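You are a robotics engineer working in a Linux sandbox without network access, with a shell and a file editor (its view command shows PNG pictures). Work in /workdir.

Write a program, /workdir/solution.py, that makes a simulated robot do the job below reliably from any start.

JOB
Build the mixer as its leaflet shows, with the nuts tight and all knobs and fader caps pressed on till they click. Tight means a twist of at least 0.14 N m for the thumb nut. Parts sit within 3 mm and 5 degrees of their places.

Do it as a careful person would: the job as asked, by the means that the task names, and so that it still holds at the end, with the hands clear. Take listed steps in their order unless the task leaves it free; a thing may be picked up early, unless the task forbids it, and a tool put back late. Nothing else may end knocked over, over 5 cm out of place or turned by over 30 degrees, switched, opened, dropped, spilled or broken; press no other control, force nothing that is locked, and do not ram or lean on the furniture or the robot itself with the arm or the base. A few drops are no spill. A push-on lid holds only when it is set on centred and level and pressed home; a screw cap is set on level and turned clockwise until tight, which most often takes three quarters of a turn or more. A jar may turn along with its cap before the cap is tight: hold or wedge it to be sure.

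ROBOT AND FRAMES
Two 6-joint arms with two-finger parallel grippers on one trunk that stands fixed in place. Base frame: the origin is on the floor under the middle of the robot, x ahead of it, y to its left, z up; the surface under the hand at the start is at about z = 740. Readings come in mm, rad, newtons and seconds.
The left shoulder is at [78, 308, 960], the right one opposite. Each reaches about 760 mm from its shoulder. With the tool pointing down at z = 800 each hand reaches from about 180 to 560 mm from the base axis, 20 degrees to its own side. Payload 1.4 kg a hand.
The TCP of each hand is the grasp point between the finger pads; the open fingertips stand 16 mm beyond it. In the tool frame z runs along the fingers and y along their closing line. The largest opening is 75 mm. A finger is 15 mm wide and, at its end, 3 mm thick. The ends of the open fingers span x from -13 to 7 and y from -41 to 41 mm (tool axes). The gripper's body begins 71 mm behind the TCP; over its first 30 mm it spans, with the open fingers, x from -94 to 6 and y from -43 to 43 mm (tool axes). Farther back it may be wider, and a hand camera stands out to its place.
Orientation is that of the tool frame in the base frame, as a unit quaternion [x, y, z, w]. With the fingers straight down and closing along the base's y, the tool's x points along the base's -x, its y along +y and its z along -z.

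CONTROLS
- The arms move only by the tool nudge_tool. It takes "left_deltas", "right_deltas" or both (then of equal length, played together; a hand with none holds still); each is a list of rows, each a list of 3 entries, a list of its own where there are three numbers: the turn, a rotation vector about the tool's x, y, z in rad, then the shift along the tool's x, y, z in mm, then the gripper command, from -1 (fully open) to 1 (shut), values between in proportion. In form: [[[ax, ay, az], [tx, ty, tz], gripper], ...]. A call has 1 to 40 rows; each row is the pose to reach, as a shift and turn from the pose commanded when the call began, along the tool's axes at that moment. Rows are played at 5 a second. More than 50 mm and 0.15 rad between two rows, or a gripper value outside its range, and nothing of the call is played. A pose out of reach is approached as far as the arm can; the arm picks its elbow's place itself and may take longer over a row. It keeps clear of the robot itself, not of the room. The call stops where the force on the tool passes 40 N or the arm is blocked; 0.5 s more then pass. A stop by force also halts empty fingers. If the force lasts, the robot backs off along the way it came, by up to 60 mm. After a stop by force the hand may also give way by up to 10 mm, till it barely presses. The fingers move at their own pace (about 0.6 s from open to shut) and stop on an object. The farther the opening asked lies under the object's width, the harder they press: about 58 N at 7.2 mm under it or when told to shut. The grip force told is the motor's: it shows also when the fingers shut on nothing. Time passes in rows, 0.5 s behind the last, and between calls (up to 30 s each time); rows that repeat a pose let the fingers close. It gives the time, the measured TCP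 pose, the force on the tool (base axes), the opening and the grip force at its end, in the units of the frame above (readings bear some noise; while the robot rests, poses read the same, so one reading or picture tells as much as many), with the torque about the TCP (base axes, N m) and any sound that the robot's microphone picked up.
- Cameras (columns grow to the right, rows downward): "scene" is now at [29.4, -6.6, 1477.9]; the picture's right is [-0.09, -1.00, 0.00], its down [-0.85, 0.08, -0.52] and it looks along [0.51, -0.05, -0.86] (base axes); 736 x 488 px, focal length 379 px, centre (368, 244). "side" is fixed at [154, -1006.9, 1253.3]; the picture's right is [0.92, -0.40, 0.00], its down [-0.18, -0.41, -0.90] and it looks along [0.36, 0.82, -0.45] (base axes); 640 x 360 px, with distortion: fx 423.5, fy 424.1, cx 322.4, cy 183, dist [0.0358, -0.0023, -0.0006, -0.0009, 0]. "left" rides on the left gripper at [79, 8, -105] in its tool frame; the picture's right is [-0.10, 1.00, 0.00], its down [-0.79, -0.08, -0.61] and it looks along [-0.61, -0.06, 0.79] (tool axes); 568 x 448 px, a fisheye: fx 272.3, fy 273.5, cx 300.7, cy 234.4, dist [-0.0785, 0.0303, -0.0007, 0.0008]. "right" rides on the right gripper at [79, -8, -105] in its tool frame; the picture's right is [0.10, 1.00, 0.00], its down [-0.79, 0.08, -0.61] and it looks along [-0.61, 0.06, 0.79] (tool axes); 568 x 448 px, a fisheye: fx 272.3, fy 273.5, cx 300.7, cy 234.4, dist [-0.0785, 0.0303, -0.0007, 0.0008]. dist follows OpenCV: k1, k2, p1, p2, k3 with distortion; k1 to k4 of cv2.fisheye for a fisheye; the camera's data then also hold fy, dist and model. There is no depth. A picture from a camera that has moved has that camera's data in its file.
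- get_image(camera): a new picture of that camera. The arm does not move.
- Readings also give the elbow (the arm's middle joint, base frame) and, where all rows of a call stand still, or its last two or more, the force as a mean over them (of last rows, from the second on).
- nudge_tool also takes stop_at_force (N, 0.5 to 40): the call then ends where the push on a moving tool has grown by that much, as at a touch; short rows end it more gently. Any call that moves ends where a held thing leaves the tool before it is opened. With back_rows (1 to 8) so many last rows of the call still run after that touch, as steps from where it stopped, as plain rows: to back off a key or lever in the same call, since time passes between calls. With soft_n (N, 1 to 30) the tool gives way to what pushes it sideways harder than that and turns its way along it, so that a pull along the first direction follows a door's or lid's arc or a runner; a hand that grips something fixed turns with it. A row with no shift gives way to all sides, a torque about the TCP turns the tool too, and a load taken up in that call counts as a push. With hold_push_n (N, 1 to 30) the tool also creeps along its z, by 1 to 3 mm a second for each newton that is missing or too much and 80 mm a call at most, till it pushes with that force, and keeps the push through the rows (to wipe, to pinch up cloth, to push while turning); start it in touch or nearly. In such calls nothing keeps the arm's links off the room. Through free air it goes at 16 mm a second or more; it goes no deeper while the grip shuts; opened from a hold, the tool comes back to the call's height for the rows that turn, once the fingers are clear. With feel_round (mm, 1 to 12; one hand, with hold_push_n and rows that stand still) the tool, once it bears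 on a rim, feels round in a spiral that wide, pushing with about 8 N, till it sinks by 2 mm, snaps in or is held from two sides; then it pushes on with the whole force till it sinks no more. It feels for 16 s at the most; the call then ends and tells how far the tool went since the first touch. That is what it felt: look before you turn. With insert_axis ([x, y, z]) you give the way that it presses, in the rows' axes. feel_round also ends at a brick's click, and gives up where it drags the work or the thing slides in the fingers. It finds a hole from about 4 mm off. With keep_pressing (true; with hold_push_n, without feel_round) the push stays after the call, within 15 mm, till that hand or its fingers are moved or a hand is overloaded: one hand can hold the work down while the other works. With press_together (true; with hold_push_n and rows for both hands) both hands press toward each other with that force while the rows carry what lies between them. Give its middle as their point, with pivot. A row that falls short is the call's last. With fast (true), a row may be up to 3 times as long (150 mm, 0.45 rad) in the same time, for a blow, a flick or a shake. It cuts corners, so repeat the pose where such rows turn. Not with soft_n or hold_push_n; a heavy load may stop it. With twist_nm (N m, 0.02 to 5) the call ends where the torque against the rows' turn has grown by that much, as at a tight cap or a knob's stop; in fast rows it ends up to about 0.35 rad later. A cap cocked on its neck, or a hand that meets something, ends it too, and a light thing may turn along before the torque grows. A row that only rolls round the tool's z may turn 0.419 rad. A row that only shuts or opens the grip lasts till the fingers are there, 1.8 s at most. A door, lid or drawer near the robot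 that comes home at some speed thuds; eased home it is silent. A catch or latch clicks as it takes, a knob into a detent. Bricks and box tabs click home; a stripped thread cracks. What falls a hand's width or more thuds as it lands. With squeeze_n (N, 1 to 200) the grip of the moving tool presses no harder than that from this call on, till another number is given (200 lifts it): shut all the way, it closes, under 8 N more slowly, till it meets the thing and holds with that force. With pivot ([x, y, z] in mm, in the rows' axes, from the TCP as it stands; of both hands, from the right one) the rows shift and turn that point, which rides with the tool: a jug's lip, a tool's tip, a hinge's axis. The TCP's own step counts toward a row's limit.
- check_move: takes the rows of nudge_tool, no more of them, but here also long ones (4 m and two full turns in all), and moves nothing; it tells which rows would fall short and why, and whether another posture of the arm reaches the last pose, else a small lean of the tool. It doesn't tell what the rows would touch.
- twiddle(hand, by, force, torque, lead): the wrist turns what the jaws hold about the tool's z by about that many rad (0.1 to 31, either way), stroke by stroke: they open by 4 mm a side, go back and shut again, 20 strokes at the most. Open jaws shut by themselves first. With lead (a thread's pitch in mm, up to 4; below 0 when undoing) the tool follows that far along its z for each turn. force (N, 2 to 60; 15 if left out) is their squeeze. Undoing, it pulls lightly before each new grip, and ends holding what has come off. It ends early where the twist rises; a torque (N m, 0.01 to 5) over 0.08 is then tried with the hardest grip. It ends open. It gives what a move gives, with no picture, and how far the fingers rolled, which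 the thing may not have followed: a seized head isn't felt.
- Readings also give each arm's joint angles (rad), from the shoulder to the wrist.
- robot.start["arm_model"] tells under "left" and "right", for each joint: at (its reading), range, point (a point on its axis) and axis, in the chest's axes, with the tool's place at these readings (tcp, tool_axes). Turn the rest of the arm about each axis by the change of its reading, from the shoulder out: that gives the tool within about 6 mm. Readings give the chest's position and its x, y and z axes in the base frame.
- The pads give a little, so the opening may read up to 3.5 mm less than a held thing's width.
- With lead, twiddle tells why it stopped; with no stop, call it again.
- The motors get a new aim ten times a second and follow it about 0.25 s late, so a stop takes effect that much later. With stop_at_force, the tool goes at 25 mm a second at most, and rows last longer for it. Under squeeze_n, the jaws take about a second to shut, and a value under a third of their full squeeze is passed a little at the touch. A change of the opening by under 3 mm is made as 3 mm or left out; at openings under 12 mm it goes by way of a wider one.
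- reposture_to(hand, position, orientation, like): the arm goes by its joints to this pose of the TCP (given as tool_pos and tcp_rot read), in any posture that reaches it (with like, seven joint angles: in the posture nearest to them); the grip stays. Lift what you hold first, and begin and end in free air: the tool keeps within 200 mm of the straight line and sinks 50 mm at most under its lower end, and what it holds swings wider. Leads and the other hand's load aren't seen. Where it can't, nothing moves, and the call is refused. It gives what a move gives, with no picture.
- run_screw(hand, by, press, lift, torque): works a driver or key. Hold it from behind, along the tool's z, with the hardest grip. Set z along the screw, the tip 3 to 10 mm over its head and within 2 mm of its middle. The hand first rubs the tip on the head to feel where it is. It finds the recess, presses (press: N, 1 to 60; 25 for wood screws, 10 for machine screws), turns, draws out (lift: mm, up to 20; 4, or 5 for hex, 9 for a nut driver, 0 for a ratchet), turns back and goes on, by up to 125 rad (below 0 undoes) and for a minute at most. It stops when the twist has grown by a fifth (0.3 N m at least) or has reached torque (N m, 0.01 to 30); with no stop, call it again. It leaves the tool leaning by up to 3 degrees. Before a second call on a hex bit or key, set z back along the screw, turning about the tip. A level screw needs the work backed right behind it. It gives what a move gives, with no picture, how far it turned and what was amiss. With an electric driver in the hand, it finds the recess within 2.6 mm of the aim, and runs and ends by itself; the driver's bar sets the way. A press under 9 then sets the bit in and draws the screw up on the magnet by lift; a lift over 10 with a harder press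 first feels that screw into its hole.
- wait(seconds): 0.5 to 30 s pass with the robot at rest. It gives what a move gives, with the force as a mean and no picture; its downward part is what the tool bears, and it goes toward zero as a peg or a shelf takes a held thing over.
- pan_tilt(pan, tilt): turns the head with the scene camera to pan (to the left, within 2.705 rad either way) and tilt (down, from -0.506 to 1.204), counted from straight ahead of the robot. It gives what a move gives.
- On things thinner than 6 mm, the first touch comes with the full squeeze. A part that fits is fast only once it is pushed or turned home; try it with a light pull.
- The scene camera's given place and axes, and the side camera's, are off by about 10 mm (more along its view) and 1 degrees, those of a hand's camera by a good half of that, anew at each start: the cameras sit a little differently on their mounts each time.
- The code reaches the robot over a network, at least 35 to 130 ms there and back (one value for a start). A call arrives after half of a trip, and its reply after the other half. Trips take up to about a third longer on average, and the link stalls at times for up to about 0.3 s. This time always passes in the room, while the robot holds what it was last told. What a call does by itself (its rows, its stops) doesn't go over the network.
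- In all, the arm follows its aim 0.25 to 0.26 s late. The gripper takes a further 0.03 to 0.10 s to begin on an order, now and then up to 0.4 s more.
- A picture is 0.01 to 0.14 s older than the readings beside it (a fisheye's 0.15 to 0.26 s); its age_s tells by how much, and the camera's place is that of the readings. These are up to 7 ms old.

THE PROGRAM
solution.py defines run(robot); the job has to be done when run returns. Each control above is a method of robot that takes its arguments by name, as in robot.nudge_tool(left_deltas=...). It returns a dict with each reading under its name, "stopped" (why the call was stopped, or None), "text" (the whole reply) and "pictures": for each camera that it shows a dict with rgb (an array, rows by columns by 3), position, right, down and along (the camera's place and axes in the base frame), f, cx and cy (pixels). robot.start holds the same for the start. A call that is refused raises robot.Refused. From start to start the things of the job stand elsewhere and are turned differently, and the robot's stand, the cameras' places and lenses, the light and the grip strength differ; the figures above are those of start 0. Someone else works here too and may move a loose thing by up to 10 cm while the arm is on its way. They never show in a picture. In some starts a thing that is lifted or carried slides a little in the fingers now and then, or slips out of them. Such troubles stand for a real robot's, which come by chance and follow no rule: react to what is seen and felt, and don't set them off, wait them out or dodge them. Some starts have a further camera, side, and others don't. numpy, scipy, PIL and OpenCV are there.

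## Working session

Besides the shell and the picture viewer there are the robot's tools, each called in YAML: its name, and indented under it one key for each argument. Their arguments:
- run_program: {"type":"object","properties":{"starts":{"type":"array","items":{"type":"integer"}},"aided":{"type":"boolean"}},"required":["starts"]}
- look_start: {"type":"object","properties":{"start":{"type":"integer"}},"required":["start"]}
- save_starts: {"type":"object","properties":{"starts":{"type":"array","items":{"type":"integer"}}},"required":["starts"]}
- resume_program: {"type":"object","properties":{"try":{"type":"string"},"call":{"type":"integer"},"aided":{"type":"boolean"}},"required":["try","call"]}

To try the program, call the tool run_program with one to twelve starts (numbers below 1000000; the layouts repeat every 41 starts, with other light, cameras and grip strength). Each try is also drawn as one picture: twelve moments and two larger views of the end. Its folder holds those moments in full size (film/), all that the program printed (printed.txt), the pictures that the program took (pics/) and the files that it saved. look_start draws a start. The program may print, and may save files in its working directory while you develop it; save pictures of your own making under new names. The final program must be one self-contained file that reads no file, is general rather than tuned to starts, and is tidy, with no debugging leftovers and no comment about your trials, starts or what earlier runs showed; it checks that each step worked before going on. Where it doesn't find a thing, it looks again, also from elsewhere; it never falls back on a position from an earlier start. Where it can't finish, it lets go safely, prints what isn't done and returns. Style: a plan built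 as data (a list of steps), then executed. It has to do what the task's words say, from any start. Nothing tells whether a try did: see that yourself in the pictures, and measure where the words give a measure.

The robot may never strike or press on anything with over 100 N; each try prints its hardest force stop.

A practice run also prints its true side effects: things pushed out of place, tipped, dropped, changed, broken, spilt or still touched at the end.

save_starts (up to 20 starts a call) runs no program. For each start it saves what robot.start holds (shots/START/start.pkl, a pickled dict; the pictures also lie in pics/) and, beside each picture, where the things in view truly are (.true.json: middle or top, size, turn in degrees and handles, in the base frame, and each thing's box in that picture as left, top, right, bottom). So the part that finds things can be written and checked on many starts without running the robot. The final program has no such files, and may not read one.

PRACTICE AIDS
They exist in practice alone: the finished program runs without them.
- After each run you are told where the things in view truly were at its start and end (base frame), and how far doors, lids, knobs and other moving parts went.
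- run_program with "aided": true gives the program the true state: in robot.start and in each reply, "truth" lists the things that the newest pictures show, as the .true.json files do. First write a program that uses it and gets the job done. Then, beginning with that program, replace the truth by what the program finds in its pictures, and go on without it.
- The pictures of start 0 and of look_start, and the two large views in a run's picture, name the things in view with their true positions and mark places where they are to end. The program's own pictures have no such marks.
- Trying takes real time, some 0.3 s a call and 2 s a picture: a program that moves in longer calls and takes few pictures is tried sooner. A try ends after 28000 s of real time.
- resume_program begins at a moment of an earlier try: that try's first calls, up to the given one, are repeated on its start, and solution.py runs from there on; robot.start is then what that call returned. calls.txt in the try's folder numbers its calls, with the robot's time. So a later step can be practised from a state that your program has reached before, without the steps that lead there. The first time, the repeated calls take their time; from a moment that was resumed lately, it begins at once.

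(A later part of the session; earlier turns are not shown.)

```bash
cd /workdir && cat src/e_views.py src/f_bench.py
```

```text
# ---------------------------------------------------------------- what a hand camera sees on the table

CELL, GRID_CORNER = 2.5, np.array([100.0, -800.0])
GRID = GRID_CORNER + CELL * np.moveaxis(np.indices((350, 620)), 0, -1)
# Colours as they differ from the table's: the range of hue (degrees) and of strength, in log ratios.
TINTS = {"blue": (105, 165, 0.2, 9), "red": (-28, 10, 0.45, 9), "yellow": (-96, -54, 0.38, 9), "wood": (-62, -38, 0.4, 9),
         "green": (-165, -115, 0.35, 9), "teal": (165, 195, 0.22, 9), "pale": (-85, -25, 0.1, 0.4), "table": (0, 361, -1, 0.075)}


def disc(radius):
    return cv2.getStructuringElement(cv2.MORPH_ELLIPSE, (2 * int(radius / CELL) + 1,) * 2)


def cells(points):
    index = np.round((points[..., :2] - GRID_CORNER) / CELL).astype(int)
    return tuple(np.moveaxis(np.clip(index, 0, np.array(GRID.shape[:2]) - 1), -1, 0))


class Part:
    """A nut, knob or cap that stands loose on the table."""

    def __init__(self, kind, T, weight=1.0):
        self.kind, self.pose, self.weight = kind, T, weight

    @property
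    def place(self):
        return self.pose[:2, 3]


class View:
    """A hand camera's picture, placed in the room by the newest calibration."""

    def __init__(self, arm):
        self.arm, self.picture = arm, arm.picture()
        self.reading, self.fingers, self.held = arm.reading, arm.fingers(), arm.carried()
        logs = np.log(cv2.GaussianBlur(self.picture.rgb.astype(np.float32), (0, 0), 0.8) + 10)
        self.light, tint = np.exp(logs.max(-1)), logs[..., ::2] - logs[..., 1:2]
        if arm.table_tint is None:
            tints = self.on_grid(np.dstack([tint, self.light]), 0, GRID[100:240:2, 120:520:2]).reshape(-1, 3)
            counts, *edges = np.histogram2d(*tints[tints[:, 2] > 55, :2].T, 30, [[-0.3, 0.06], [-0.12, 0.24]])
            peak = np.unravel_index(cv2.GaussianBlur(counts, (0, 0), 1).argmax(), counts.shape)
            arm.table_tint = np.array([edge[k:k + 2].mean() for edge, k in zip(edges, peak)])
        self.tint = tint - arm.table_tint
        hue, strength = np.arctan2(self.tint[..., 1], self.tint[..., 0]) / DEG, norm(self.tint, axis=-1)
        self.masks = {name: ((hue - a) % 360 < b - a) & (c < strength) & (strength < d) for name, (a, b, c, d) in TINTS.items()}
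        self.masks["table"] &= self.light > 42
        self.masks["pale"] &= self.light > 100

    @property
    def tool(self):
        return self.arm.rig.calibration.true_pose(self.reading, self.arm.side)

    @property
    def camera(self):
        return self.tool @ inv(self.arm.tool_in_camera)

    def pixels_of(self, points):
        return self.picture.project(apply(inv(self.camera), points))

    def on_grid(self, image, height, grid=GRID):
        """An image of the picture's size, laid onto the level plane at a height over the table."""
        pixels = self.pixels_of(np.dstack([grid, np.full(grid.shape[:2], TABLE + height)]))
        pixels = np.where(self.picture.shows(pixels)[..., None], pixels, -9).astype(np.float32)
        return cv2.remap(image.astype(np.float32), pixels[..., 0], pixels[..., 1], cv2.INTER_LINEAR)

    def covered(self, scene=()):
        """The pixels that show the fingers, something of the scene, or nothing of use."""
        pixels = np.moveaxis(np.indices(self.light.shape)[::-1, 1::3, 1::3], 0, -1)
        bodies = [self.fingers, *self.held] + [(solids, inv(self.camera) @ T) for solids, T in scene]
        hit = cast(bodies, self.picture.rays(pixels.reshape(-1, 2)))[1].reshape(pixels.shape[:2]) >= 0
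        hit = (hit | ~self.picture.shows(pixels)).astype(np.uint8)
        return cv2.dilate(cv2.resize(hit, self.light.shape[::-1], interpolation=cv2.INTER_NEAREST), np.ones((3, 3))) > 0

    def best_rectangle(self, tint, half, height):
        """The score and pose of the rectangle on the table that a colour fills best."""
        inside, table = (self.on_grid(self.masks[name], height, GRID[::2, ::2]) for name in (tint, "table"))
        offsets = (np.moveaxis(np.indices((75, 75)), 0, -1) - 37) * 2 * CELL
        trials = []
        for yaw in np.arange(0, 180, 7.5) * DEG:
            beyond = (abs(offsets @ about_z(yaw)[:2, :2]) - half).max(-1)
            core, ring = (beyond < 0) * 1.0, ((beyond > 0) & (beyond < 25)) * 1.0
            scores = sum(cv2.filter2D(image, -1, kernel, borderType=cv2.BORDER_CONSTANT)
                         for image, kernel in ((inside, core - 2 * ring), (table, 0.3 * ring - core))) / core.sum()
            trials.append((scores.max(), on_table(*GRID[::2, ::2].reshape(-1, 2)[scores.argmax()], yaw)))
        return max(trials, key=lambda trial: trial[0])

    def evidence(self, tints, scene):
        """For each tint an image that is high where it shows beside a scene's things, and low where table or rack is bare."""
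        free = ~self.covered(scene)
        bare = self.masks["table"] | self.masks["wood"]
        return {tint: cv2.GaussianBlur(((self.masks[tint] - 0.5 * bare) * free).astype(np.float32), (0, 0), 1.5) for tint in tints}

    def likeness(self, solids, T):
        """How well the picture's reds and greens agree with those of a model at T in the camera's frame."""
        pixels = np.moveaxis(np.indices(self.light.shape)[::-1, ::2, ::2], 0, -1).reshape(-1, 2)
        pixels = pixels[self.picture.shows(pixels)]
        colour, index, _ = cast([(solids, T), self.fingers, *self.held], self.picture.rays(pixels))
        own = (index >= 0) & (index < len(solids)) & (colour[:, 0] > 0)
        if own.sum() < 50:
            return 0.0
        redness = np.log((colour[own, 0] + 10) / (colour[own, 1] + 10))
        return np.corrcoef(redness, self.tint[pixels[own, 1], pixels[own, 0], 0])[0, 1]

    def fit_part(self, kind, T):
        """Fits a part that stands on the table near T."""
        spread = (1e-3, 1e-3, 0.5 if kind == "cap" else 1e-3, 20, 20, 0.5)
        return Fit(self.picture, PART_MODELS[kind] + GROUND, inv(self.camera) @ T, spread, [self.fingers],
                   reaches=(5, 3, 2, 2), spacing=2.0)

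    def find_part(self, kind, T):
        """The pose of a part that stands within a finger's width or two of T, or None."""
        camera, cap = self.camera, kind == "cap"
        solids = PART_MODELS[kind] + (GROUND if T[2, 3] < TABLE + 30 else PLATE_GROUND)

        def grounded(seen):
            ray = seen[:3, 3] + 9 * UP - camera[:3, 3]
            return pose(about_z(yaw_of(seen)), camera[:3, 3] + ray * (T[2, 3] + 9 - camera[2, 3]) / ray[2] - 9 * UP)

        starts = likely_poses(self.picture, solids, inv(camera) @ T, [self.fingers], 28, 20 * DEG * cap, 0, 4)
        fits = [Fit(self.picture, solids, inv(camera) @ grounded(near), (1e-3, 1e-3, 0.5 if cap else 1e-3, 20, 20, 6),
                    [self.fingers], reaches=(5, 3, 2, 2), spacing=2.0) for near in [T] + [camera @ start for start in starts]]
        fits = [fit for fit in fits if fit.quality > 0.55 and self.is_coloured_like(kind, fit.pose)]
        return grounded(camera @ max(fits, key=lambda fit: fit.merit).pose) if fits else None

    def is_coloured_like(self, kind, T):
        """Whether the picture has a part's colour where that part would be at T in the camera's frame."""
        points = [(x, y, z) for x in (-5, 0, 5) for y in (-5, 0, 5) for z in (4, 8, 12)]
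        pixels = self.picture.project(apply(T, points))
        rows, columns = np.round(pixels[self.picture.shows(pixels)]).astype(int).T[::-1]
        counts = {name: self.masks[name][rows, columns].sum() for name in ("red", "blue", "yellow")}
        own = "yellow" if kind == "nut" else kind
        return counts[own] > 8 if own in counts else max(counts.values()) < 6

    def has_even_top(self, place):
        """Whether a yellow part has the evenly lit top of a knob, and not the gleam and the hole of a nut."""
        patch = np.array([(x, y, 0) for x in range(-4, 5) for y in range(-4, 5) if x * x + y * y <= 20])
        colours = self.picture.colours(self.pixels_of(place + 18 * UP + patch[::2, None] + patch)) + 10
        light, blueness = colours.sum(-1), np.log(colours[..., 2] / colours[..., 1]).mean(1) - self.arm.table_tint[1]
        return (light.std(1) / light.mean(1) + np.maximum(blueness + 0.35, 0)).min() < 0.065

    def parts(self, scene, table):
        """The loose parts in the picture. scene: the large things; table: the cells of the table's top."""
        camera, free = self.camera, ~self.covered(scene)
        coloured = self.masks["red"] | self.masks["blue"] | self.masks["yellow"]
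        plain = ~self.masks["table"] & ~cv2.dilate(coloured.astype(np.uint8), np.ones((5, 5))).astype(bool)
        found = []
        for tint, mask in [(name, self.masks[name]) for name in ("red", "blue", "yellow")] + [("plain", plain)]:
            mask = cv2.morphologyEx((mask & free).astype(np.uint8), cv2.MORPH_OPEN, np.ones((2, 2)))
            for contour in cv2.findContours(mask, cv2.RETR_CCOMP, cv2.CHAIN_APPROX_SIMPLE)[0]:
                if cv2.contourArea(contour) < 700:
                    cv2.drawContours(mask, [cv2.convexHull(contour) if tint == "yellow" else contour], -1, 1, -1)
            depth = cv2.GaussianBlur(cv2.distanceTransform(mask, cv2.DIST_L2, 5), (0, 0), 1)
            peaks = np.argwhere((depth > 2) & (depth == cv2.dilate(depth, np.ones((9, 9)))))
            for row, column in sorted(peaks, key=lambda peak: -depth[tuple(peak)]):
                ray = camera[:3, :3] @ self.picture.rays((column, row))
                distance = (TABLE + 8 - camera[2, 3]) / min(ray[2], -0.01)
                spot, scale = camera[:3, 3] + distance * ray, distance / self.picture.focal[0]
                radius = (depth[row, column] + 0.8) * scale
                if distance > 620 or not 5 < radius < 20 or not table[cells(spot)]:
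                    continue
                angles = np.arange(24) * np.pi / 12
                ring = (column, row) + np.c_[np.cos(angles), np.sin(angles)] * (radius + 10) / scale
                ring = np.round(ring[self.picture.shows(ring)]).astype(int).T[::-1]
                if self.masks["table"][tuple(ring)].sum() >= 9 and all(norm(p.place - spot[:2]) > 14 for p in found):
                    found += self.name_part(tint, radius, spot, distance)
        return found

    def name_part(self, tint, radius, spot, distance):
        """The part, if any, that fits a round blob of a tint."""
        if tint == "yellow":
            trials = [("yellow" if self.has_even_top(spot - 8 * UP) else "nut", 0)]
        elif tint == "plain":
            trials = [("black", 0)] if radius > 11.7 else [("cap", yaw * DEG) for yaw in range(0, 180, 30)]
        else:
            trials = [(tint, 0)]
        fits = [(kind, self.fit_part(kind, on_table(*spot[:2], yaw))) for kind, yaw in trials]
        kind, fit = max(fits, key=lambda named: named[1].merit)
        T = levelled(self.camera @ fit.pose)
        sure = fit.quality > (0.3 if kind == "nut" else 0.5)
        return [Part(kind, T, (0.5 + fit.quality / 2) * (300 / distance) ** 3)] if sure else []


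# ---------------------------------------------------------------- what is known of the bench

TALL, BODY_FRONT = 400.0, 158.0
CASE_HALF, PLATE_HALF = (137, 91), (125, 90)
MAIN_SLOT = 2  # of the rack
# Where the hands look from: x, y (mirrored for the right hand), z, yaw and tilt in degrees.
OUTLOOKS = ((350, 410, 950, 0, 0), (500, 420, 950, 5, 20), (400, 330, 970, 10, 18), (430, 240, 950, -30, 20),
            (470, 130, 920, 10, 24), (350, 120, 930, -10, 2), (390, 70, 940, -12, 20))
PARKING = (330, 410, 950, 0, 0)
FAIR_FIT = {"case": 0.5, "rack": 0.52, "plate": 0.6, "card": 0.52}  # the least share of a thing's edges that a picture must show


def outlook(arm, x, y, z, yaw, tilt):
    return arm.within_reach(hand_pose((x, y * arm.side, z), yaw * arm.side * DEG, tilt * DEG))


def agreed(sightings):
    """The parts that several sightings add up to."""
    def support(part, radius):
        return sum(other.weight for other in sightings if other.kind == part.kind and norm(other.place - part.place) < radius)

    parts = []
    for part in sorted(sightings, key=lambda part: -support(part, 16) - support(part, 5) - part.weight):
        if all(norm(other.place - part.place) > 20 + 8 * (support(part, 5) < 0.5) for other in parts):
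            parts.append(Part(part.kind, part.pose, support(part, 16)))
    return parts


class Bench:
    """Where things are, how far the mixer is built, and where there is room."""

    def __init__(self, rig):
        self.rig, self.calibration = rig, rig.calibration
        self.racked, self.carded, self.closed = set(range(4)), set(), False
        self.fitted, self.parts = [], []
        self.table = self.low = None
        self.stray = None  # the pose of a card that is neither in the rack nor fitted
        self.propped = None  # the pose of a faceplate that has fallen onto other things
        self.chance = np.random.default_rng(0)

    def things(self):
        return ["case", "rack"] + ([] if self.closed else ["plate"])

    def place(self, thing):
        fallen = {"card": self.stray, "plate": self.propped}.get(thing)
        return self.calibration.place(thing) if fallen is None else fallen

    @property
    def main_is_out(self):
        return MAIN_SLOT not in self.racked and 3 not in self.carded

    def model(self, thing, without=None):
        if thing == "plate":
            return plate_model()
        if thing == "rack":
            return rack_model() + [s for k in self.racked for s in card_model(k == MAIN_SLOT, RACK_SLOTS[k], RACK_FLOOR)]
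        if self.closed:
            return closed_model() + [s.at(seat.home) for seat in self.fitted if seat is not without for s in PART_MODELS[seat.kind]]
        return case_model() + [s for k in self.carded for s in card_model(k == 3, COLUMNS[k], CASE_FLOOR)]

    def scene(self, without=()):
        strays = [] if self.stray is None or "card" in without else [(stray_model(self.main_is_out), self.stray)]
        return [(self.model(thing), self.place(thing)) for thing in self.things() if thing not in without] + strays

    def fit(self, view, thing, guess, slide=30):
        others = [view.fingers, *view.held] + [(solids, inv(view.camera) @ T) for solids, T in self.scene(self.things())]
        return locate(view.picture, self.model(thing) + GROUND, inv(view.camera) @ guess, LOOSE, others, slide)

    def fit_stray(self, view, guess, slide=8):
        others = [(solids, inv(view.camera) @ T) for solids, T in self.scene(["card"]) + [(GROUND, on_table(0, 0))]]
        return locate(view.picture, stray_model(self.main_is_out), inv(view.camera) @ guess, (0.1, 0.15, 0.1, 6, 6, 6),
                      [view.fingers, *others], slide, 0, 0, 2)

    def likely_strays(self, views):
        """The views that show most of a stray card's colours, and poses of it that climbed towards those colours."""
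        marks = card_marks(self.main_is_out)
        board = next(iter(marks))
        scene = [([s for s in solids if not 1.1 < s.colours[0, 0] / s.colours[0, 1] < 2], T) for solids, T in self.scene()]
        images = {view: view.evidence(marks, scene) for view in views}
        areas = {view: view.on_grid(images[view][board] > 0.5, 25) * self.table * (norm(GRID - view.camera[:2, 3], axis=-1) < 450)
                 for view in views}
        views = sorted(views, key=lambda view: -areas[view].sum())[:5]
        likelihood = sum(areas[view] for view in views).ravel().astype(float) + 1e-9

        def scores(poses):
            total = 0
            for (tint, points), view in itertools.product(marks.items(), views):
                pixels = view.pixels_of((poses @ np.c_[points, np.ones(len(points))].T)[:, :3].swapaxes(1, 2)).astype(np.float32)
                total += cv2.remap(images[view][tint], pixels, None, cv2.INTER_LINEAR).mean(1) * (1 if tint == board else 0.4)
            return total

        count, middle = 20000, shift(z=18)
        places = GRID.reshape(-1, 2)[self.chance.choice(len(likelihood), count, p=likelihood / likelihood.sum())]
        turns = Rotation.from_euler("ZXY", self.chance.uniform(-1, 1, (count, 3)) * (180, 15, 110), degrees=True)
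        poses = twists(np.c_[turns.as_rotvec(), places, TABLE + self.chance.uniform(0, 60, count)]) @ inv(middle)
        poses = poses[np.argsort(-scores(poses))[:200]]
        for size in np.geomspace(1, 0.15, 24):
            steps = self.chance.normal(0, size, (12, len(poses), 6)) * (0.12, 0.4, 0.12, 7, 12, 7)
            steps[0] = 0
            trials = poses @ middle @ twists(steps) @ inv(middle)
            poses = trials[scores(trials.reshape(-1, 4, 4)).reshape(12, -1).argmax(0), np.arange(len(poses))]
        distinct = []
        for T in poses[np.argsort(-scores(poses))]:
            if len(distinct) < 5 and all(abs(apply(T - other, [(0, -80, 0), (0, 80, 0), (0, 0, 60)])).max() > 14 for other in distinct):
                distinct.append(T)
        return views[:3], distinct

    def find_stray(self, views):
        """The pose of the missing card, be it fallen over or back in a slot."""
        views, guesses = self.likely_strays(views)
        guesses += [self.place("rack") @ shift(x, 0, RACK_FLOOR) for k, x in enumerate(RACK_SLOTS) if k not in self.racked]
        guesses += [self.place("case") @ shift(COLUMNS[len(self.carded)], 0, CASE_FLOOR)]
        trials = []
        for guess in guesses:
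            fits = {view: self.fit_stray(view, guess) for view in views}
            best = max(views, key=lambda view: fits[view].merit)
            trials.append((sum(max(fit.quality - 0.35, 0) * fit.merit for fit in fits.values()), fits[best], best))
        _, fit, view = max(trials, key=lambda trial: trial[0])
        found = view.camera @ fit.pose
        sunk = TABLE - min(apply(found, solid.corners)[:, 2].min() for solid in card_model(self.main_is_out))
        if fit.quality < FAIR_FIT["card"] or sunk > 15:
            raise Trouble("the missing card is not to be seen")
        return shift(z=max(sunk, 0)) @ found

    def find_propped(self, views):
        """The pose of a faceplate that does not lie flat on the table."""
        relief, points = self.obstacles(["plate"]), np.array([(x, y, 0) for x in range(-124, 125, 8) for y in range(-88, 89, 8)])
        trials = []
        for height in (10, 40, 70):
            rectangles = sorted(((*view.best_rectangle("pale", PLATE_HALF, height), view) for view in views), key=lambda r: -r[0])
            for _, T, view in rectangles[:2]:
                below = relief[cells(apply(T, points))] % TALL
                x, y, z = linprog((0, 0, 1), -(points + UP), -below, bounds=(None, None)).x  # the lowest plane over it all
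                for turn in (0, np.pi):
                    fit = self.fit(view, "plate", T @ pose(rotation(np.arctan([y, -x, 0])) @ about_z(turn), z * UP))
                    if fit.quality > FAIR_FIT["plate"] and len(fit.outline) > 100 and lean_of(view.camera @ fit.pose) < 40 * DEG:
                        trials.append((fit.quality + view.likeness(plate_model(), fit.pose), view.camera @ fit.pose))
        if not trials:
            raise Trouble("the plate is not to be seen")
        return max(trials, key=lambda trial: trial[0])[1]

    def learn(self, view, thing, fit):
        return self.calibration.learn(thing, view.reading, view.arm.side, inv(view.arm.tool_in_camera) @ fit.pose)

    def search(self, views, thing, rival=None):
        """Finds a large thing anywhere in the pictures and notes its place; gives its view and fit."""
        mark = {"case": ("pale", PLATE_HALF, 50) if self.closed else ("green", (122, 86), 20),
                "rack": ("wood", (88, 83), 12), "plate": ("pale", PLATE_HALF, 2)}[thing]
        rectangles = sorted(((*view.best_rectangle(*mark), view) for view in views), key=lambda r: -r[0])
        for score, T, view in rectangles[:3]:
            turns = np.arange(0, 360, 90 if thing == "rack" else 180) * DEG
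            fits = [self.fit(view, thing, T @ pose(about_z(turn)), 25) for turn in turns if score > 0.15]
            fits = [fit for fit in fits + [rival] if fit and fit.quality > FAIR_FIT[thing] + 0.06 * (fit is not rival)
                    and len(fit.outline) > 100 and lean_of(view.camera @ fit.pose) < 12 * DEG and abs((view.camera @ fit.pose)[2, 3] - TABLE) < 35]
            if fits:
                fit = max(fits, key=lambda f: f.quality + view.likeness(self.model(thing), f.pose))
                if not self.learn(view, thing, fit):
                    self.calibration.put(thing, view.camera @ fit.pose, 60)
                    if not self.learn(view, thing, fit):
                        continue
                return view, fit
        return None

    def sight(self, view, thing):
        """The pose of a large thing in a view, be it where it was expected or not."""
        if thing == "card":
            fit = self.fit_stray(view, self.stray, 20)
            if fit.quality < 0.7 * FAIR_FIT[thing]:  # from close by, much of it lies in the hand's shadow
                raise Trouble("the card is not where it was")
            self.stray = view.camera @ fit.pose
            return self.stray
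        if thing == "plate" and self.propped is not None:
            fit = self.fit(view, thing, self.propped, 20)
            if fit.quality < FAIR_FIT[thing]:
                raise Trouble("the plate is not where it was")
            self.propped = view.camera @ fit.pose
            return self.propped
        self.calibration.loosen(thing, 0.4)
        fit = self.fit(view, thing, self.place(thing), 20)
        if fit.quality < FAIR_FIT[thing] + 0.12 or not self.learn(view, thing, fit):
            found = self.search([view], thing, fit)
            if found is None:
                raise Trouble(f"the {thing} is not where it was")
            fit = found[1]
        return view.camera @ fit.pose

    def survey(self):
        """Looks the table over with both hands, from other places each time, and maps it."""
        views, (left, right) = [], self.rig.arms
        for places in zip(OUTLOOKS, OUTLOOKS[::-1]):
            aside = self.chance.uniform(-1, 1, 5) * (25, 25, 10, 10, 3) * (self.table is not None)
            reply = self.rig.move({arm: [outlook(arm, *(place + aside))] for arm, place in zip((left, right), places)}, 0, rest=3)
            if reply["stopped"]:
                raise Trouble("an arm was stopped while looking round")
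            views += [View(left), View(right)]
        left.move(outlook(left, *PARKING))
        self.take_in(views)

    def pin_down(self, views, thing):
        """Finds a large thing and learns from every picture that shows it well; says whether it was found."""
        found = self.search(views, thing)
        if found is None:
            return False
        for view in sorted(views, key=lambda v: v.arm is not found[0].arm):
            if view is not found[0] and self.shows(view, thing):
                fit = self.fit(view, thing, self.place(thing))
                if fit.quality > 0.7 and len(fit.outline) > 150:
                    self.learn(view, thing, fit)
        return True

    def take_in(self, views):
        """Makes the map anew from a round of pictures."""
        riding = [(part.kind, inv(self.place("case")) @ part.pose) for part in self.parts if part.pose[2, 3] > TABLE + 30]
        self.stray = self.propped = None
        unseen = [thing for thing in self.things() if not self.pin_down(views, thing)]
        if "plate" in unseen and self.table is not None:
            self.propped = self.find_propped(views)  # it may well hide the case or the rack
        elif unseen:
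            raise Trouble(f"the {unseen[0]} is not to be seen")
        self.map_table(views)
        if len(self.racked) + len(self.carded) < len(COLUMNS):
            self.stray = self.find_stray(views)
        hidden = [Part(part.kind, part.pose, 0.1) for part in self.parts
                  if self.propped is not None and (abs(apply(inv(self.propped), part.pose[:3, 3])[:2]) < np.add(PLATE_HALF, 25)).all()]
        self.parts = agreed([part for view in views for part in view.parts(self.scene(), self.table)] + hidden)
        self.parts += [Part(kind, self.place("case") @ T) for kind, T in riding]

    def likely_parts(self, kind):
        """The loose parts of a kind, but for those that were seen far less surely than others."""
        parts = [part for part in self.parts if part.kind == kind]
        if not parts:
            raise Trouble(f"no {kind} part is to be seen")
        return [part for part in parts if part.weight >= min(1, 0.3 * max(other.weight for other in parts))]

    def notice(self, view):
        """Brings the loose parts that a view shows up to date, and gives them."""
        noticed = []
        for seen in view.parts(self.scene(), self.table):
            nearest = min(self.parts, key=lambda part: norm(part.place - seen.place), default=None)
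            if nearest is None or norm(nearest.place - seen.place) > 20:
                if seen.weight > 1.5:
                    self.parts.append(seen)
                    noticed.append(seen)
            elif nearest.kind == seen.kind and seen.weight > 1.5 and nearest not in noticed:
                nearest.pose = seen.pose
                noticed.append(nearest)
        return noticed

    def shows(self, view, thing):
        corners = apply(self.place(thing), [(x, y, 20) for x in (-90, 0, 90) for y in (-70, 0, 70)])
        return view.picture.shows(view.pixels_of(corners)).sum() >= 7 and norm(corners[4] - view.camera[:3, 3]) < 520

    def map_table(self, views):
        """Marks the table's top, and all room on it and before it that has nothing tall in it."""
        bare = sum(view.on_grid(view.masks["table"] & ~view.covered(), 0) for view in views) > 0.8
        bare = cv2.morphologyEx(bare.astype(np.uint8), cv2.MORPH_OPEN, disc(8))
        known = bare | (self.relief(self.scene(), np.zeros(bare.shape, np.float32)) > 0)
        labels, stats = cv2.connectedComponentsWithStats(cv2.morphologyEx(known, cv2.MORPH_CLOSE, disc(45)))[1:3]
        low = labels == 1 + stats[1:, cv2.CC_STAT_AREA].argmax()
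        hull = cv2.convexHull(np.argwhere(low & bare)[:, ::-1].astype(np.int32))
        self.table = cv2.fillConvexPoly(np.zeros_like(bare), hull, 1) > 0
        for arm in self.rig.arms:
            arm.table_side = (GRID[self.table & (GRID[..., 0] < 560)][:, 1] * arm.side).max()
        low |= ~np.logical_or.accumulate(low) & low.any(0)
        self.low = (cv2.morphologyEx(low.astype(np.uint8), cv2.MORPH_CLOSE, disc(10)) > 0) & (GRID[..., 0] > BODY_FRONT)

    def obstacles(self, without=()):
        """The relief of everything on the bench, a little wider than it is."""
        parts = [(PART_MODELS[part.kind], part.pose) for part in self.parts if part not in without and "parts" not in without]
        return cv2.dilate(self.relief(self.scene(without) + parts), disc(CELL))

    def relief(self, scene, heights=None):
        """The height of what stands on each cell of the grid."""
        heights = np.where(self.low, 0, TALL).astype(np.float32) if heights is None else heights
        for corners in sorted((apply(T, s.corners) for solids, T in scene for s in solids), key=lambda c: c[:, 2].max()):
            outline = cv2.convexHull(np.round((corners[:, 1::-1] - GRID_CORNER[::-1]) / CELL * 16).astype(np.int32))
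            cv2.fillConvexPoly(heights, outline, float(corners[:, 2].max() - TABLE), shift=4)
        return heights
```

```bash
cd /workdir && cat src/g_planning.py
```

```text
# ---------------------------------------------------------------- choosing grips, places and ways

TILTS = np.arange(0, 53, 4) * DEG
STEEPEST_FIT = 33 * DEG  # a hand that leans more cannot see whether a part is over its pin
FACING = -90 * DEG  # the mixer's yaw when its faders are nearest to the robot
CASE_BERTH, PLATE_BERTH = 31.0, 20.0  # a part that stands nearer to one of them cannot be taken
OVER_PARTS, OVER_CASE = 45.0, 104.0  # heights at which the faceplate is carried
WIDTHS = {"nut": (19,), "red": (17,), "blue": (17,), "yellow": (17,), "black": (28,), "cap": (24, 13)}
CARD_WIDTHS = {False: (6, 13), True: (0.4, 4)}  # what the fingers read on a channel card and on the main card
PIN_OPENING = 15.0  # of fingers that are to take a card by a shaft or its lever
FINGER_HEIGHTS = {"nut": 2.8, "cap": 3.5}  # of the fingertips over a part's foot; knobs are held higher


def turned(angles):
    return np.array([pose(about_z(angle)) for angle in angles])


def pinch(tilt, height=0.0):
    """The tool pose that leans towards +x with its fingertips over the origin, their lowest corner at height."""
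    ahead = 6 * max(0, np.tan(tilt - 20 * DEG))
    return hand_pose((ahead, 0, height + 6 * abs(np.sin(tilt))), 0, tilt) @ shift(-1.2, 0, -16)


def hand_points(opening):
    """Points on the outside of the fingers, the gripper's body and its camera, in the tool's frame."""
    zs, *columns = np.array(FINGER)[::-1].T
    points = []
    for z, s in itertools.product((16, 10, 3, -5, -14, -24, -35, -48, -60), SIGNS):
        x0, x1, _, thickness = (np.interp(z, zs, column) for column in columns)
        margin = 0.14 * max(0, -14 - z)
        xs = np.linspace(x0 - margin, x1 + margin, 3 if z > -20 else 5)
        points += [(x, s * (opening / 2 + y), z) for x in xs for y in (0, thickness + margin)]
    points += itertools.product(np.linspace(-97, 9, 7), np.linspace(-46, 46, 7), [-68])
    points += itertools.product([-100], np.linspace(-46, 46, 7), (-66, -84, -102))
    points += itertools.product((-97, -62, -27, 9), (-46, -15, 15, 46), [-150])
    points += [(x, y, z) for x, z in ((66, -115), (80, -104), (93, -94), (112, -119)) for y in (-24, 0, 24)]
    return np.array(points + [(x, 0, -100) for x in (25, 40, 55)], float)


def clearance(poses, opening, relief):
    """How high the hand stays over a relief, for one tool pose or many."""
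    points = hand_points(opening) @ np.swapaxes(poses[..., :3, :3], -1, -2) + poses[..., None, :3, 3]
    return (points[..., 2] - TABLE - relief[cells(points)]).min(-1)


def awkwardness(arm, poses, lift):
    """A cost, in degrees of tilt, for tool poses that are to be left or reached from `lift` mm above."""
    margin = np.minimum(ease(poses, arm.side), ease(shift(z=lift) @ poses, arm.side))
    roll = backward(poses, arm.side)[..., 5]
    costs = 8 * (1 - np.cos(roll - arm.rig.favourite_roll)) + 40 * np.maximum(0.1 - margin, 0)
    return np.where((margin > 0) & (arm.room_aside(poses) > 35), costs, np.inf)


class Grips:
    """Every way in which an arm can hold a small part at T, by tilt, yaw and width, with its cost.

    skews: angles (degrees) at which the fingers may come at a cap's long sides; it turns square as they shut.
    """

    def __init__(self, arm, kind, T, relief, lift, skews=(0,)):
        self.arm, self.widths = arm, WIDTHS[kind]
        if kind == "cap":
            yaws = np.array([(half, half + 90 + skew) for half in (0, 180) for skew in skews])
        else:
            yaws = np.arange(0, 360, 15)[:, None]
        askew = abs((yaws + 45) % 90 - 45) * (kind == "cap")
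        pinches = np.array([pinch(tilt, FINGER_HEIGHTS.get(kind, 5.0)) for tilt in TILTS])
        self.holds = turned(yaws.ravel() * DEG).reshape(*yaws.shape, 4, 4) @ pinches[:, None, None]
        self.openings = np.add(self.widths, 12) + 0.3 * askew
        self.costs = awkwardness(arm, T @ self.holds, lift) + 7 * askew
        for opening in np.unique(self.openings):
            usable = np.isfinite(self.costs) & (self.openings == opening)
            self.costs[usable] += np.where(clearance(T @ self.holds[usable], opening, relief) > 0.5, 0, np.inf)

    def room(self):
        """For each grip on a round part, how far (rad) the hand can turn clockwise from it."""
        usable = np.isfinite(self.costs)
        steps = np.logical_and.accumulate([np.roll(usable, k, 1) for k in range(usable.shape[1])]).sum(0)
        return np.maximum(steps - 1, 0) * 2 * np.pi / usable.shape[1]


class Transfer:
    """The cheapest way to take a part with one set of grips and leave it with another."""

    def __init__(self, start, end):
        costs = start.costs.min(1) + end.costs.min(1) + TILTS[:, None] / DEG
        tilt, k = np.unravel_index(costs.argmin(), costs.shape)
        first, last = (grips.costs[tilt, :, k].argmin() for grips in (start, end))
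        self.arm, self.cost, self.width, self.opening = start.arm, costs[tilt, k], start.widths[k], start.openings[first, k]
        self.take, self.leave = start.holds[tilt, first, k], end.holds[tilt, last, k]


def face_holds(main):
    """Holds on a card's two faces from above, in which it can be pushed into a slot."""
    return np.array([shift(y=0 if main else -17) @ pose(about_z(90 * DEG)) @ pinch(tilt, 21.5) for tilt in TILTS[4:]])


def pin_holds(main):
    """Holds on a card's shafts and lever, which can be had when it lies flat, and a cost for each."""
    pins = [(y, 53) for y in shaft_rows(main)] + [(FADER_ROW, 50)] * (not main)
    choices = list(itertools.product(pins, (0, 180), range(-40, 41, 10), (-90, -75, -60, -48, -41, 46, 52, 60, 75, 90, 105)))
    holds = [shift(0, *pin) @ hand_pose((0, 0, 0), (half + skew) * DEG, tilt * DEG) @ shift(-1.2, 0, -12.5)
             for pin, half, skew, tilt in choices]
    return np.array(holds), np.array([abs(skew) + abs(y) / 4 for (y, _), _, skew, _ in choices])


def hold_costs(arm, places, holds, opening, relief, berth=20, lift=40):
    """The cost of each hold on a card at each place; the fingertips may bear on what it lies on."""
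    poses = places[:, None] @ holds
    tilts = np.arccos(np.clip(-poses[..., 2, 2], -1, 1)) / DEG
    rows = awkwardness(arm, poses, lift) + np.where(tilts < 63, np.maximum(tilts - 40, 0), np.inf)
    relief = np.maximum(relief, cv2.dilate(relief * (relief > 35) * (relief < TALL), disc(berth)))
    for place, row in zip(places, rows):
        usable = np.isfinite(row)
        row[usable] += np.where(clearance(place @ holds[usable], opening, relief) > -2.5, 0, np.inf)
    return rows


def rim(half, step=14):
    """Points on and within the outline of a rectangle."""
    xs, ys = (np.linspace(-h, h, int(2 * h / step) + 2) for h in half)
    return np.array([(x, y, 0, 1) for x in xs for y in ys if abs(x) == xs[-1] or abs(y) == ys[-1] or x in xs[::4] and y in ys[::4]])


def under(poses, half, image):
    """An image's values under a rectangle, for each of its poses."""
    return image[cells(rim(half) @ np.swapaxes(poses, -1, -2))]


def outside(poses, half, points):
    """How far points lie outside a rectangle, for each of its poses."""
    local = (np.reshape(points, (-1, 2)) - poses[..., None, :2, 3]) @ poses[..., :2, :2]
    return (abs(local) - half).max(-1)


def glide(start, end, turn):
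    """Poses along a straight way on which a thing turns evenly by an angle."""
    way = end[:3, 3] - start[:3, 3]
    parts = np.linspace(0, 1, int(max(norm(way) / 12, abs(turn) / (4 * DEG))) + 2)
    return np.array([pose(about_z(part * turn) @ start[:3, :3], start[:3, 3] + part * way) for part in parts])


def turns_between(start, end):
    short = wrap(yaw_of(end) - yaw_of(start))
    return short, short - np.copysign(2 * np.pi, short)


class Planner:
    """Works out moves on the bench's map."""

    def __init__(self, bench):
        self.bench, self.arms = bench, bench.rig.arms

    def transfer(self, part, goal, lift=25):
        """The best way for either arm to stand a part on another spot."""
        relief, skews = self.bench.obstacles([part]), range(-40, 41, 10)
        return min((Transfer(Grips(arm, part.kind, part.pose, relief, 8, skews), Grips(arm, part.kind, goal, relief, lift))
                    for arm in self.arms), key=lambda transfer: transfer.cost)

    def seat_grips(self, arm, seat, relief):
        """The grips with which an arm can put a part on its seat and, if it is a nut, begin to turn it."""
        grips = Grips(arm, seat.kind, self.bench.place("case") @ seat.home, relief, 30)
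        if seat.kind == "nut":
            grips.costs = np.where(grips.room() > 0.7, grips.costs - 5 * np.minimum(grips.room(), 2), np.inf)
        # Looking in over a corner, the camera sees too little of the faceplate past the fingers.
        grips.costs += 60 * np.maximum(np.cross(UP, grips.holds[..., :3, 1]) @ seat.home[:3, 3] / 135 - 0.5, 0)
        grips.costs[TILTS > STEEPEST_FIT] = np.inf
        return grips

    def fitting(self, seat):
        """The loose part that is easiest to put on a seat, and its transfer."""
        ends = [self.seat_grips(arm, seat, self.bench.obstacles()) for arm in self.arms]
        options = [(part, Transfer(Grips(end.arm, part.kind, part.pose, self.bench.obstacles([part]), 8), end))
                   for part in self.bench.likely_parts(seat.kind) for end in ends]
        return min(options, key=lambda option: option[1].cost)

    def stroke(self, seat):
        """The arm, the hold and the angle of the clockwise stroke that runs a nut down soonest."""
        home, relief, options = self.bench.place("case") @ seat.home, self.bench.obstacles(), []
        relief[norm(GRID - home[:2, 3], axis=-1) < 16] = PLATE_TOP
        for arm in self.arms:
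            grips = Grips(arm, "nut", home, relief, 30)
            for tilt, holds, room in zip(TILTS, grips.holds, grips.room()):
                options.append((min(room.max(), 4) - 2 * tilt, arm, holds[room.argmax(), 0], room.max()))
        _, arm, hold, angle = max(options, key=lambda option: option[0] + 9 * (option[3] > 0.5))
        if angle < 0.5:
            raise Trouble("there is no room to turn the nut")
        return arm, hold, angle

    def poke(self, top):
        """The arm and the pose of shut fingers that press most squarely on a place on the mixer."""
        holds = turned(np.arange(0, 360, 15) * DEG) @ np.array([pinch(tilt) for tilt in TILTS])[:, None]
        costs = np.array([awkwardness(arm, self.bench.place("case") @ top @ holds, 30) + TILTS[:, None] / DEG for arm in self.arms])
        arm, tilt, yaw = np.unravel_index(costs.argmin(), costs.shape)
        return self.arms[arm], holds[tilt, yaw]

    def rake(self, part, arms):
        """The arm and the tool poses with which shut fingers, laid on their side, bear on a far part and slide it closer."""
        corners, relief = np.vstack([solid.corners for solid in PART_MODELS[part.kind]]), self.bench.obstacles([part])
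        wide = cv2.dilate(relief, disc(14))
        choices = range(10, -9, -2), (0, 12, -12, 24, -24), range(50, 67, 2), (98, -98, 90, -90), arms
        for beyond, aside, tilt, roll, arm in itertools.product(*choices):
            out = part.place - ARM_BASE[:2] * [1, arm.side]
            start = on_table(*part.place, np.arctan2(out[1], out[0]) + aside * DEG)
            far_edge = apply(inv(start) @ part.pose, corners)[:, 0].max()
            hold = hand_pose((far_edge + beyond, 0, corners[:, 2].max()), 0, tilt * DEG) @ pose(about_z(roll * DEG), (0, 0, -16))
            way = np.array([start @ shift(-back) for back in range(0, 50, 8)])
            reached = ease(way @ hold, arm.side).min() > 0
            if reached and clearance(way @ hold, 0, relief).min() > 2 and not wide[cells(way[:, :3, 3])].any():
                return arm, way @ hold
        raise Trouble(f"the {part.kind} part is out of reach")

    def spot_for(self, arm):
        """A free place on the table where a hand can stand the part that it holds."""
        held, relief = arm.pose @ arm.load.pose, self.bench.obstacles()
        for spot in self.spots(Part(arm.load.kind, held)):
            places = spot @ turned(np.arange(0, 360, 15) * DEG)
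            poses = places @ inv(arm.load.pose)
            costs = awkwardness(arm, poses, 25) + np.where(clearance(shift(z=4) @ poses, arm.opening + 14, relief) > 0, 0, np.inf)
            if np.isfinite(costs.min()):
                return places[costs.argmin()]
        raise Trouble(f"there is no room to put the {arm.load.kind} part down")

    def low_way(self, arm, goal):
        """The way on which a hand takes its part to a goal no higher than it must, so that a slip does little harm."""
        way, relief = np.array(arm.way_to(goal, 0, 18)[:-1]), self.bench.obstacles()
        feet = (way @ arm.load.pose)[:, :3, 3]
        below = np.maximum(cv2.dilate(relief, disc(22))[cells(feet)], 18)
        lifts = 8 - np.minimum(feet[:, 2] - TABLE - below, clearance(way, arm.opening, cv2.dilate(relief, disc(6))))
        heights = np.minimum(way[:, 2, 3] - TABLE + np.maximum(lifts, 0), CRUISE)
        heights = np.lib.stride_tricks.sliding_window_view(np.pad(heights, 1), 3).max(1)
        return [arm.raised(T, height) for T, height in zip(way, heights)] + [goal]

    def spots(self, part, keep_clear=lambda places: True):
        """Places on the table where a part can stand well away from all else, handiest first."""
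        taken = (self.bench.obstacles([part]) > 0) | ~self.bench.table & ~self.bench.low
        room, inland = (cv2.distanceTransform(mask.astype(np.uint8), cv2.DIST_L2, 5)[::6, ::6] * CELL
                        for mask in (~taken, self.bench.table))
        places = GRID[::6, ::6]
        reach = np.min([norm(places - ARM_BASE[:2] * [1, arm.side], axis=-1) for arm in self.arms], 0)
        costs = 0.5 * np.maximum(reach, 440) + 0.1 * norm(places - part.place, axis=-1) + 0.15 * inland - 2 * np.minimum(room, 42)
        costs += 0.5 * np.maximum(BODY_FRONT + 150 - places[..., 0], 0)
        good = (room > 27) & (inland > 24) & (reach > 220)
        places, costs = places[good], costs[good]
        costs = np.where(keep_clear(places), costs, np.inf)
        return [on_table(*places[k], FACING) for k in np.argsort(costs) if np.isfinite(costs[k])]

    def in_the_way(self, path, half, margin):
        near = outside(path, half, [part.place for part in self.bench.parts]).reshape(len(path), -1).min(0) < margin
        return [part for part, hit in zip(self.bench.parts, near) if hit]

    def passable(self, path, half, relief, height=0.0):
        """Whether a thing can follow a path; the first bit of it may be as tight as its place is."""
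        far = norm((path - path[0])[:, :2] @ [*half, 0, 1], axis=1) > 25
        return (under(path[far], np.add(half, 6), relief) <= height).all()

    def case_way(self):
        """The path on which the case gets to the handiest free place; None if it stands well enough."""
        bench, relief = self.bench, self.bench.obstacles(["case", "parts"])
        now, places = bench.place("case"), [part.place for part in bench.parts]
        goals = np.array([on_table(x, y, FACING) for x in range(410, 620, 10) for y in range(-90, 91, 10)])
        goals = goals[(under(goals, np.add(CASE_HALF, 12), relief) == 0).all(-1) & under(goals, CASE_HALF, bench.table).all(-1)]
        if len(goals) == 0:
            raise Trouble("there is no room for the case")

        def distance(T):
            return np.maximum(T[..., 0, 3], 425) + 0.6 * abs(T[..., 1, 3])

        def overhangs(T):
            return ~under(T, np.subtract(CASE_HALF, 25), bench.table).all(-1)

        slack = 60 if bench.carded else 40
        if distance(now) < distance(goals).min() + slack and abs(wrap(yaw_of(now) - FACING)) < 12 * DEG and not overhangs(now):
            return None
        for goal in goals[np.argsort(distance(goals) + 5 * (outside(goals, CASE_HALF, places) < CASE_BERTH).sum(-1))][:40]:
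            turns = turns_between(now, goal)
            paths = [glide(now, goal, turns[0])] if abs(turns[0]) < 60 * DEG else []
            if not (paths and self.passable(paths[0], CASE_HALF, relief)):
                paths = []
                pivots = [goal[:3, 3] + (dx, dy, 0) for dx in (0, 25, 50, 75) for dy in (0, -30, 30, -60, 60)] + [now[:3, 3]]
                for pivot, turn in itertools.product(pivots, turns):
                    if abs(turn) < 200 * DEG and pivot[0] < 525 and abs(pivot[1]) < 100:
                        first, second = (pose(T[:3, :3], pivot) for T in (now, goal))
                        paths.append(np.vstack([glide(now, first, 0), glide(first, second, turn), glide(second, goal, 0)]))
            paths = [path for path in paths if self.passable(path, CASE_HALF, relief)]
            if paths:
                return min(paths, key=lambda path: len(path) + 6 * len(self.in_the_way(path, CASE_HALF, CASE_BERTH)) + 2 * overhangs(path).sum())
        raise Trouble("there is no way for the case")

    def case_grips(self, path):
        """For each arm its tool poses along as much of the path as the two can drag the case in one go."""
        relief, beyond, closed = self.bench.obstacles(["parts"]), self.bench.obstacles(["parts", "case"]), self.bench.closed
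        points = [(x, -15, PLATE_FOOT + 18) for x in (-HANDLE_X, HANDLE_X)] if closed else [(x, y, PLATE_FOOT + 2.7) for x, y in STUDS]
        tracks = (path @ np.c_[points, np.ones(len(points))].T)[:, :3].transpose(2, 0, 1)
        options = []
        for arm in self.arms:
            yaws = [wrap(yaw_of(path[0]) - FACING, np.pi)] if closed else np.array([0, -15, -30]) * arm.side * DEG
            holds = (turned(yaws) @ np.array([pinch(tilt) for tilt in TILTS])[:, None]).reshape(-1, 4, 4)
            options.append([])
            for track in tracks:
                poses = np.array([shift(*point) for point in track]) @ holds[:, None]
                usable = np.isfinite(awkwardness(arm, poses[:, 0], 25)) & (closed | (clearance(poses[:, 0], 22, relief) > 0))
                usable = usable[:, None] & (ease(poses, arm.side) > 0) & (clearance(poses, 22, beyond) > 0)
                usable = np.logical_and.accumulate(usable, 1).sum(1)
                best = (usable * holds[:, 2, 2] ** 2).argmax()
                options[-1].append(poses[best, :usable[best]])
        pairs = []
        for left, right in itertools.permutations(range(len(points)), 2):
            span = tracks[left] - tracks[right]
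            apart = np.logical_and.accumulate((span[:, 1] > 110) & (norm(span, axis=1) > 200)).sum()
            count = min(apart, len(options[0][left]), len(options[1][right]))
            pairs.append((count, norm(tracks[left, 0] - tracks[right, 0]) - max(tracks[left, 0, 0], tracks[right, 0, 0]), left, right))
        count, _, left, right = max(pairs)
        if count < min(3, len(path)):
            raise Trouble("the case is out of reach")
        return dict(zip(self.arms, (options[0][left][:count], options[1][right][:count])))

    def card_grip(self, main, start, end):
        """The arm and the hold with which a card gets from one place to another."""
        holds = face_holds(main)
        costs = np.array([awkwardness(arm, start @ holds, 65) + awkwardness(arm, end @ holds, 65) + TILTS[4:] / DEG
                          for arm in self.arms])
        if not np.isfinite(costs).any():
            raise Trouble("the card is out of reach")
        arm, hold = np.unravel_index(costs.argmin(), costs.shape)
        return self.arms[arm], holds[hold]

    def card_rests(self, arm, relief):
        """The poses in which a card can stand on the table near an arm, or lie there on either face."""
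        stands = np.array([on_table(x, y * arm.side, yaw * DEG)
                           for x in range(340, 700, 40) for y in range(-20, 700, 40) for yaw in range(0, 360, 20)])
        room = cv2.distanceTransform(((relief == 0) & self.bench.table).astype(np.uint8), cv2.DIST_L2, 5) * CELL
        stands = stands[under(stands, (5, 55), room).min(-1) > 42]
        return np.vstack([stands] + [stands @ pose(rotation([0, -s * 90 * DEG, 0]), (30 * s, 0, CARD_LYING)) for s in SIGNS])

    def rest_for_card(self, arm):
        """A free place on the table where a hand can leave the card that it holds."""
        relief = self.bench.obstacles()
        rests = self.card_rests(arm, relief)
        costs = hold_costs(arm, rests, inv(arm.load.pose)[None], arm.opening + 12, relief)[:, 0]
        if not np.isfinite(costs).any():
            raise Trouble("there is no room to put the card down")
        return rests[(costs + self.bench.chance.uniform(0, 5, len(costs))).argmin()]

    def stray_leg(self, end):
        """A stray card's next move on its way to `end`: the arm, the hold, and where it is set down, if it must be.

        A fallen card is taken by a pin and stood on its foot; if no hand can do that where it lies, it is laid elsewhere.
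        """
        bench, relief, options = self.bench, self.bench.obstacles(["card"]), []
        now, faces, (pins, effort) = bench.stray[None], face_holds(bench.main_is_out), pin_holds(bench.main_is_out)
        for arm in self.arms:
            finish = awkwardness(arm, end @ faces, 65) + TILTS[4:] / DEG
            direct = hold_costs(arm, now, faces, 22, relief, 4, 55)[0] + finish
            options.append((direct.min(), arm, faces[direct.argmin()], None))
            taking, rests = hold_costs(arm, now, pins, PIN_OPENING, relief, 4)[0] + effort, self.card_rests(arm, relief)
            if np.isfinite(direct.min()) or not np.isfinite(taking).any() or len(rests) == 0:
                continue
            holding = hold_costs(arm, rests, pins, PIN_OPENING, relief) + 2 * effort * (rests[:, 2, 2:3] > 0.5)
            by_rest = (hold_costs(arm, rests, faces, 26, relief, lift=55) + finish).min(1)
            for _ in range(2):
                by_rest = np.minimum(by_rest, (holding + effort + (holding + by_rest[:, None]).min(0)).min(1) + 150)
            costs = taking + holding + by_rest[:, None]
            rest, hold = np.unravel_index(costs.argmin(), costs.shape)
            options.append((costs[rest, hold] + 150, arm, pins[hold], rests[rest]))
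        cost, *leg = min(options, key=lambda option: option[0])
        if not np.isfinite(cost):
            raise Trouble("no hand can take the card where it lies")
        return leg

    def plate_leg(self, arm):
        """The plate's next move: the hold, the path over the table and the height at which it is followed."""
        bench = self.bench
        lying, seat, flat = bench.place("plate"), bench.place("case") @ shift(z=PLATE_FOOT), bench.propped is None
        now = on_table(*lying[:2, 3], yaw_of(lying))
        ends = list(itertools.product((-HANDLE_X, HANDLE_X), SIGNS))
        lifts = np.array([shift(x, 32 * s) @ pose(about_z(-s * 90 * DEG)) @ pinch(tilt, 5)
                          for x, s in ends for tilt in TILTS[:11]])
        drags = np.array([shift(x, 22 * s, HANDLE_Z) @ pose(rotation([0, lean * DEG, 0]) @ about_z(-s * 90 * DEG))
                          @ hand_pose((0, 0, 0), 0, tilt) @ shift(0, 0, -5)
                          for x, s in ends for lean in range(-50, 51, 10) for tilt in TILTS[::2].tolist() + [TILTS[-1]]])
        relief, around_it = bench.obstacles(["plate", "parts"]), bench.obstacles(["plate"])
        lifts_now, drags_now = (awkwardness(arm, lying @ holds, lift) + np.arccos(-holds[:, 2, 2]) / DEG / 2
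                                + np.where(clearance(lying @ holds, 28, around_it) > 0, 0, np.inf)
                                for holds, lift in ((lifts, 45), (drags, 5)))
        onto_case = np.where(lifts[:, 0, 3] * arm.side < 0, awkwardness(arm, seat @ lifts, 45), np.inf)
        direct = lifts_now + onto_case
        for hold, turn in itertools.product(lifts[np.argsort(direct)[:np.isfinite(direct).sum() * flat]], turns_between(now, seat)):
            path = glide(now, bench.place("case"), turn)
            if (ease(shift(z=45) @ path @ hold, arm.side) > 0).all() and self.passable(path, PLATE_HALF, relief, OVER_CASE):
                return hold, path, OVER_CASE
        goals = np.array([on_table(x, y * arm.side, yaw * DEG)
                          for x in range(360, 700, 30) for y in range(210, 540, 30) for yaw in range(0, 360, 15)])
        goals = goals[(under(goals, np.add(PLATE_HALF, 18), relief) == 0).all(-1) & under(goals, PLATE_HALF, bench.table).all(-1)]
        clutter = (60 if flat else 600) * (outside(goals, PLATE_HALF, [part.place for part in bench.parts]) < 28).sum(-1)
        holding = awkwardness(arm, goals[:, None] @ lifts, 70) + np.arccos(-lifts[:, 2, 2]) / DEG / 2
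        by_hold = onto_case
        for _ in range(4):
            by_goal = (holding + by_hold).min(1) + clutter + 100
            by_hold = np.minimum(by_hold, (holding + by_goal[:, None]).min(0))
        by_goal += norm(goals[:, :2, 3] - now[:2, 3], axis=1) / 10
        drags, drags_now = (values[np.isfinite(drags_now) & flat] for values in (drags, drags_now))
        costs = np.hstack([holding + lifts_now, awkwardness(arm, goals[:, None] @ drags, 5) + drags_now + 60]) + by_goal[:, None]
        legs, holds = [], np.vstack([lifts, drags])
        for goal, hold in zip(*np.unravel_index(np.argsort(costs, axis=None)[:3000], costs.shape)):
            if not np.isfinite(costs[goal, hold]) or legs and costs[goal, hold] > min(legs)[0]:
                break
            height = (OVER_PARTS if flat else OVER_CASE) if hold < len(lifts) else 0.0
            for turn in turns_between(now, goals[goal]):
                path = glide(now, goals[goal], turn)
                reached = (ease(shift(z=min(height, OVER_PARTS)) @ path @ holds[hold], arm.side) > 0).all()
                if reached and self.passable(path, PLATE_HALF, relief, 0 if flat else height):
                    swept = 0 if height else 60 * len(self.in_the_way(path, PLATE_HALF, PLATE_BERTH)) + abs(turn) / DEG / 3
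                    legs.append((costs[goal, hold] + swept, len(legs), holds[hold], path, height))
        if not legs:
            raise Trouble("there is no way to bring the faceplate within reach")
        return min(legs)[2:]
```

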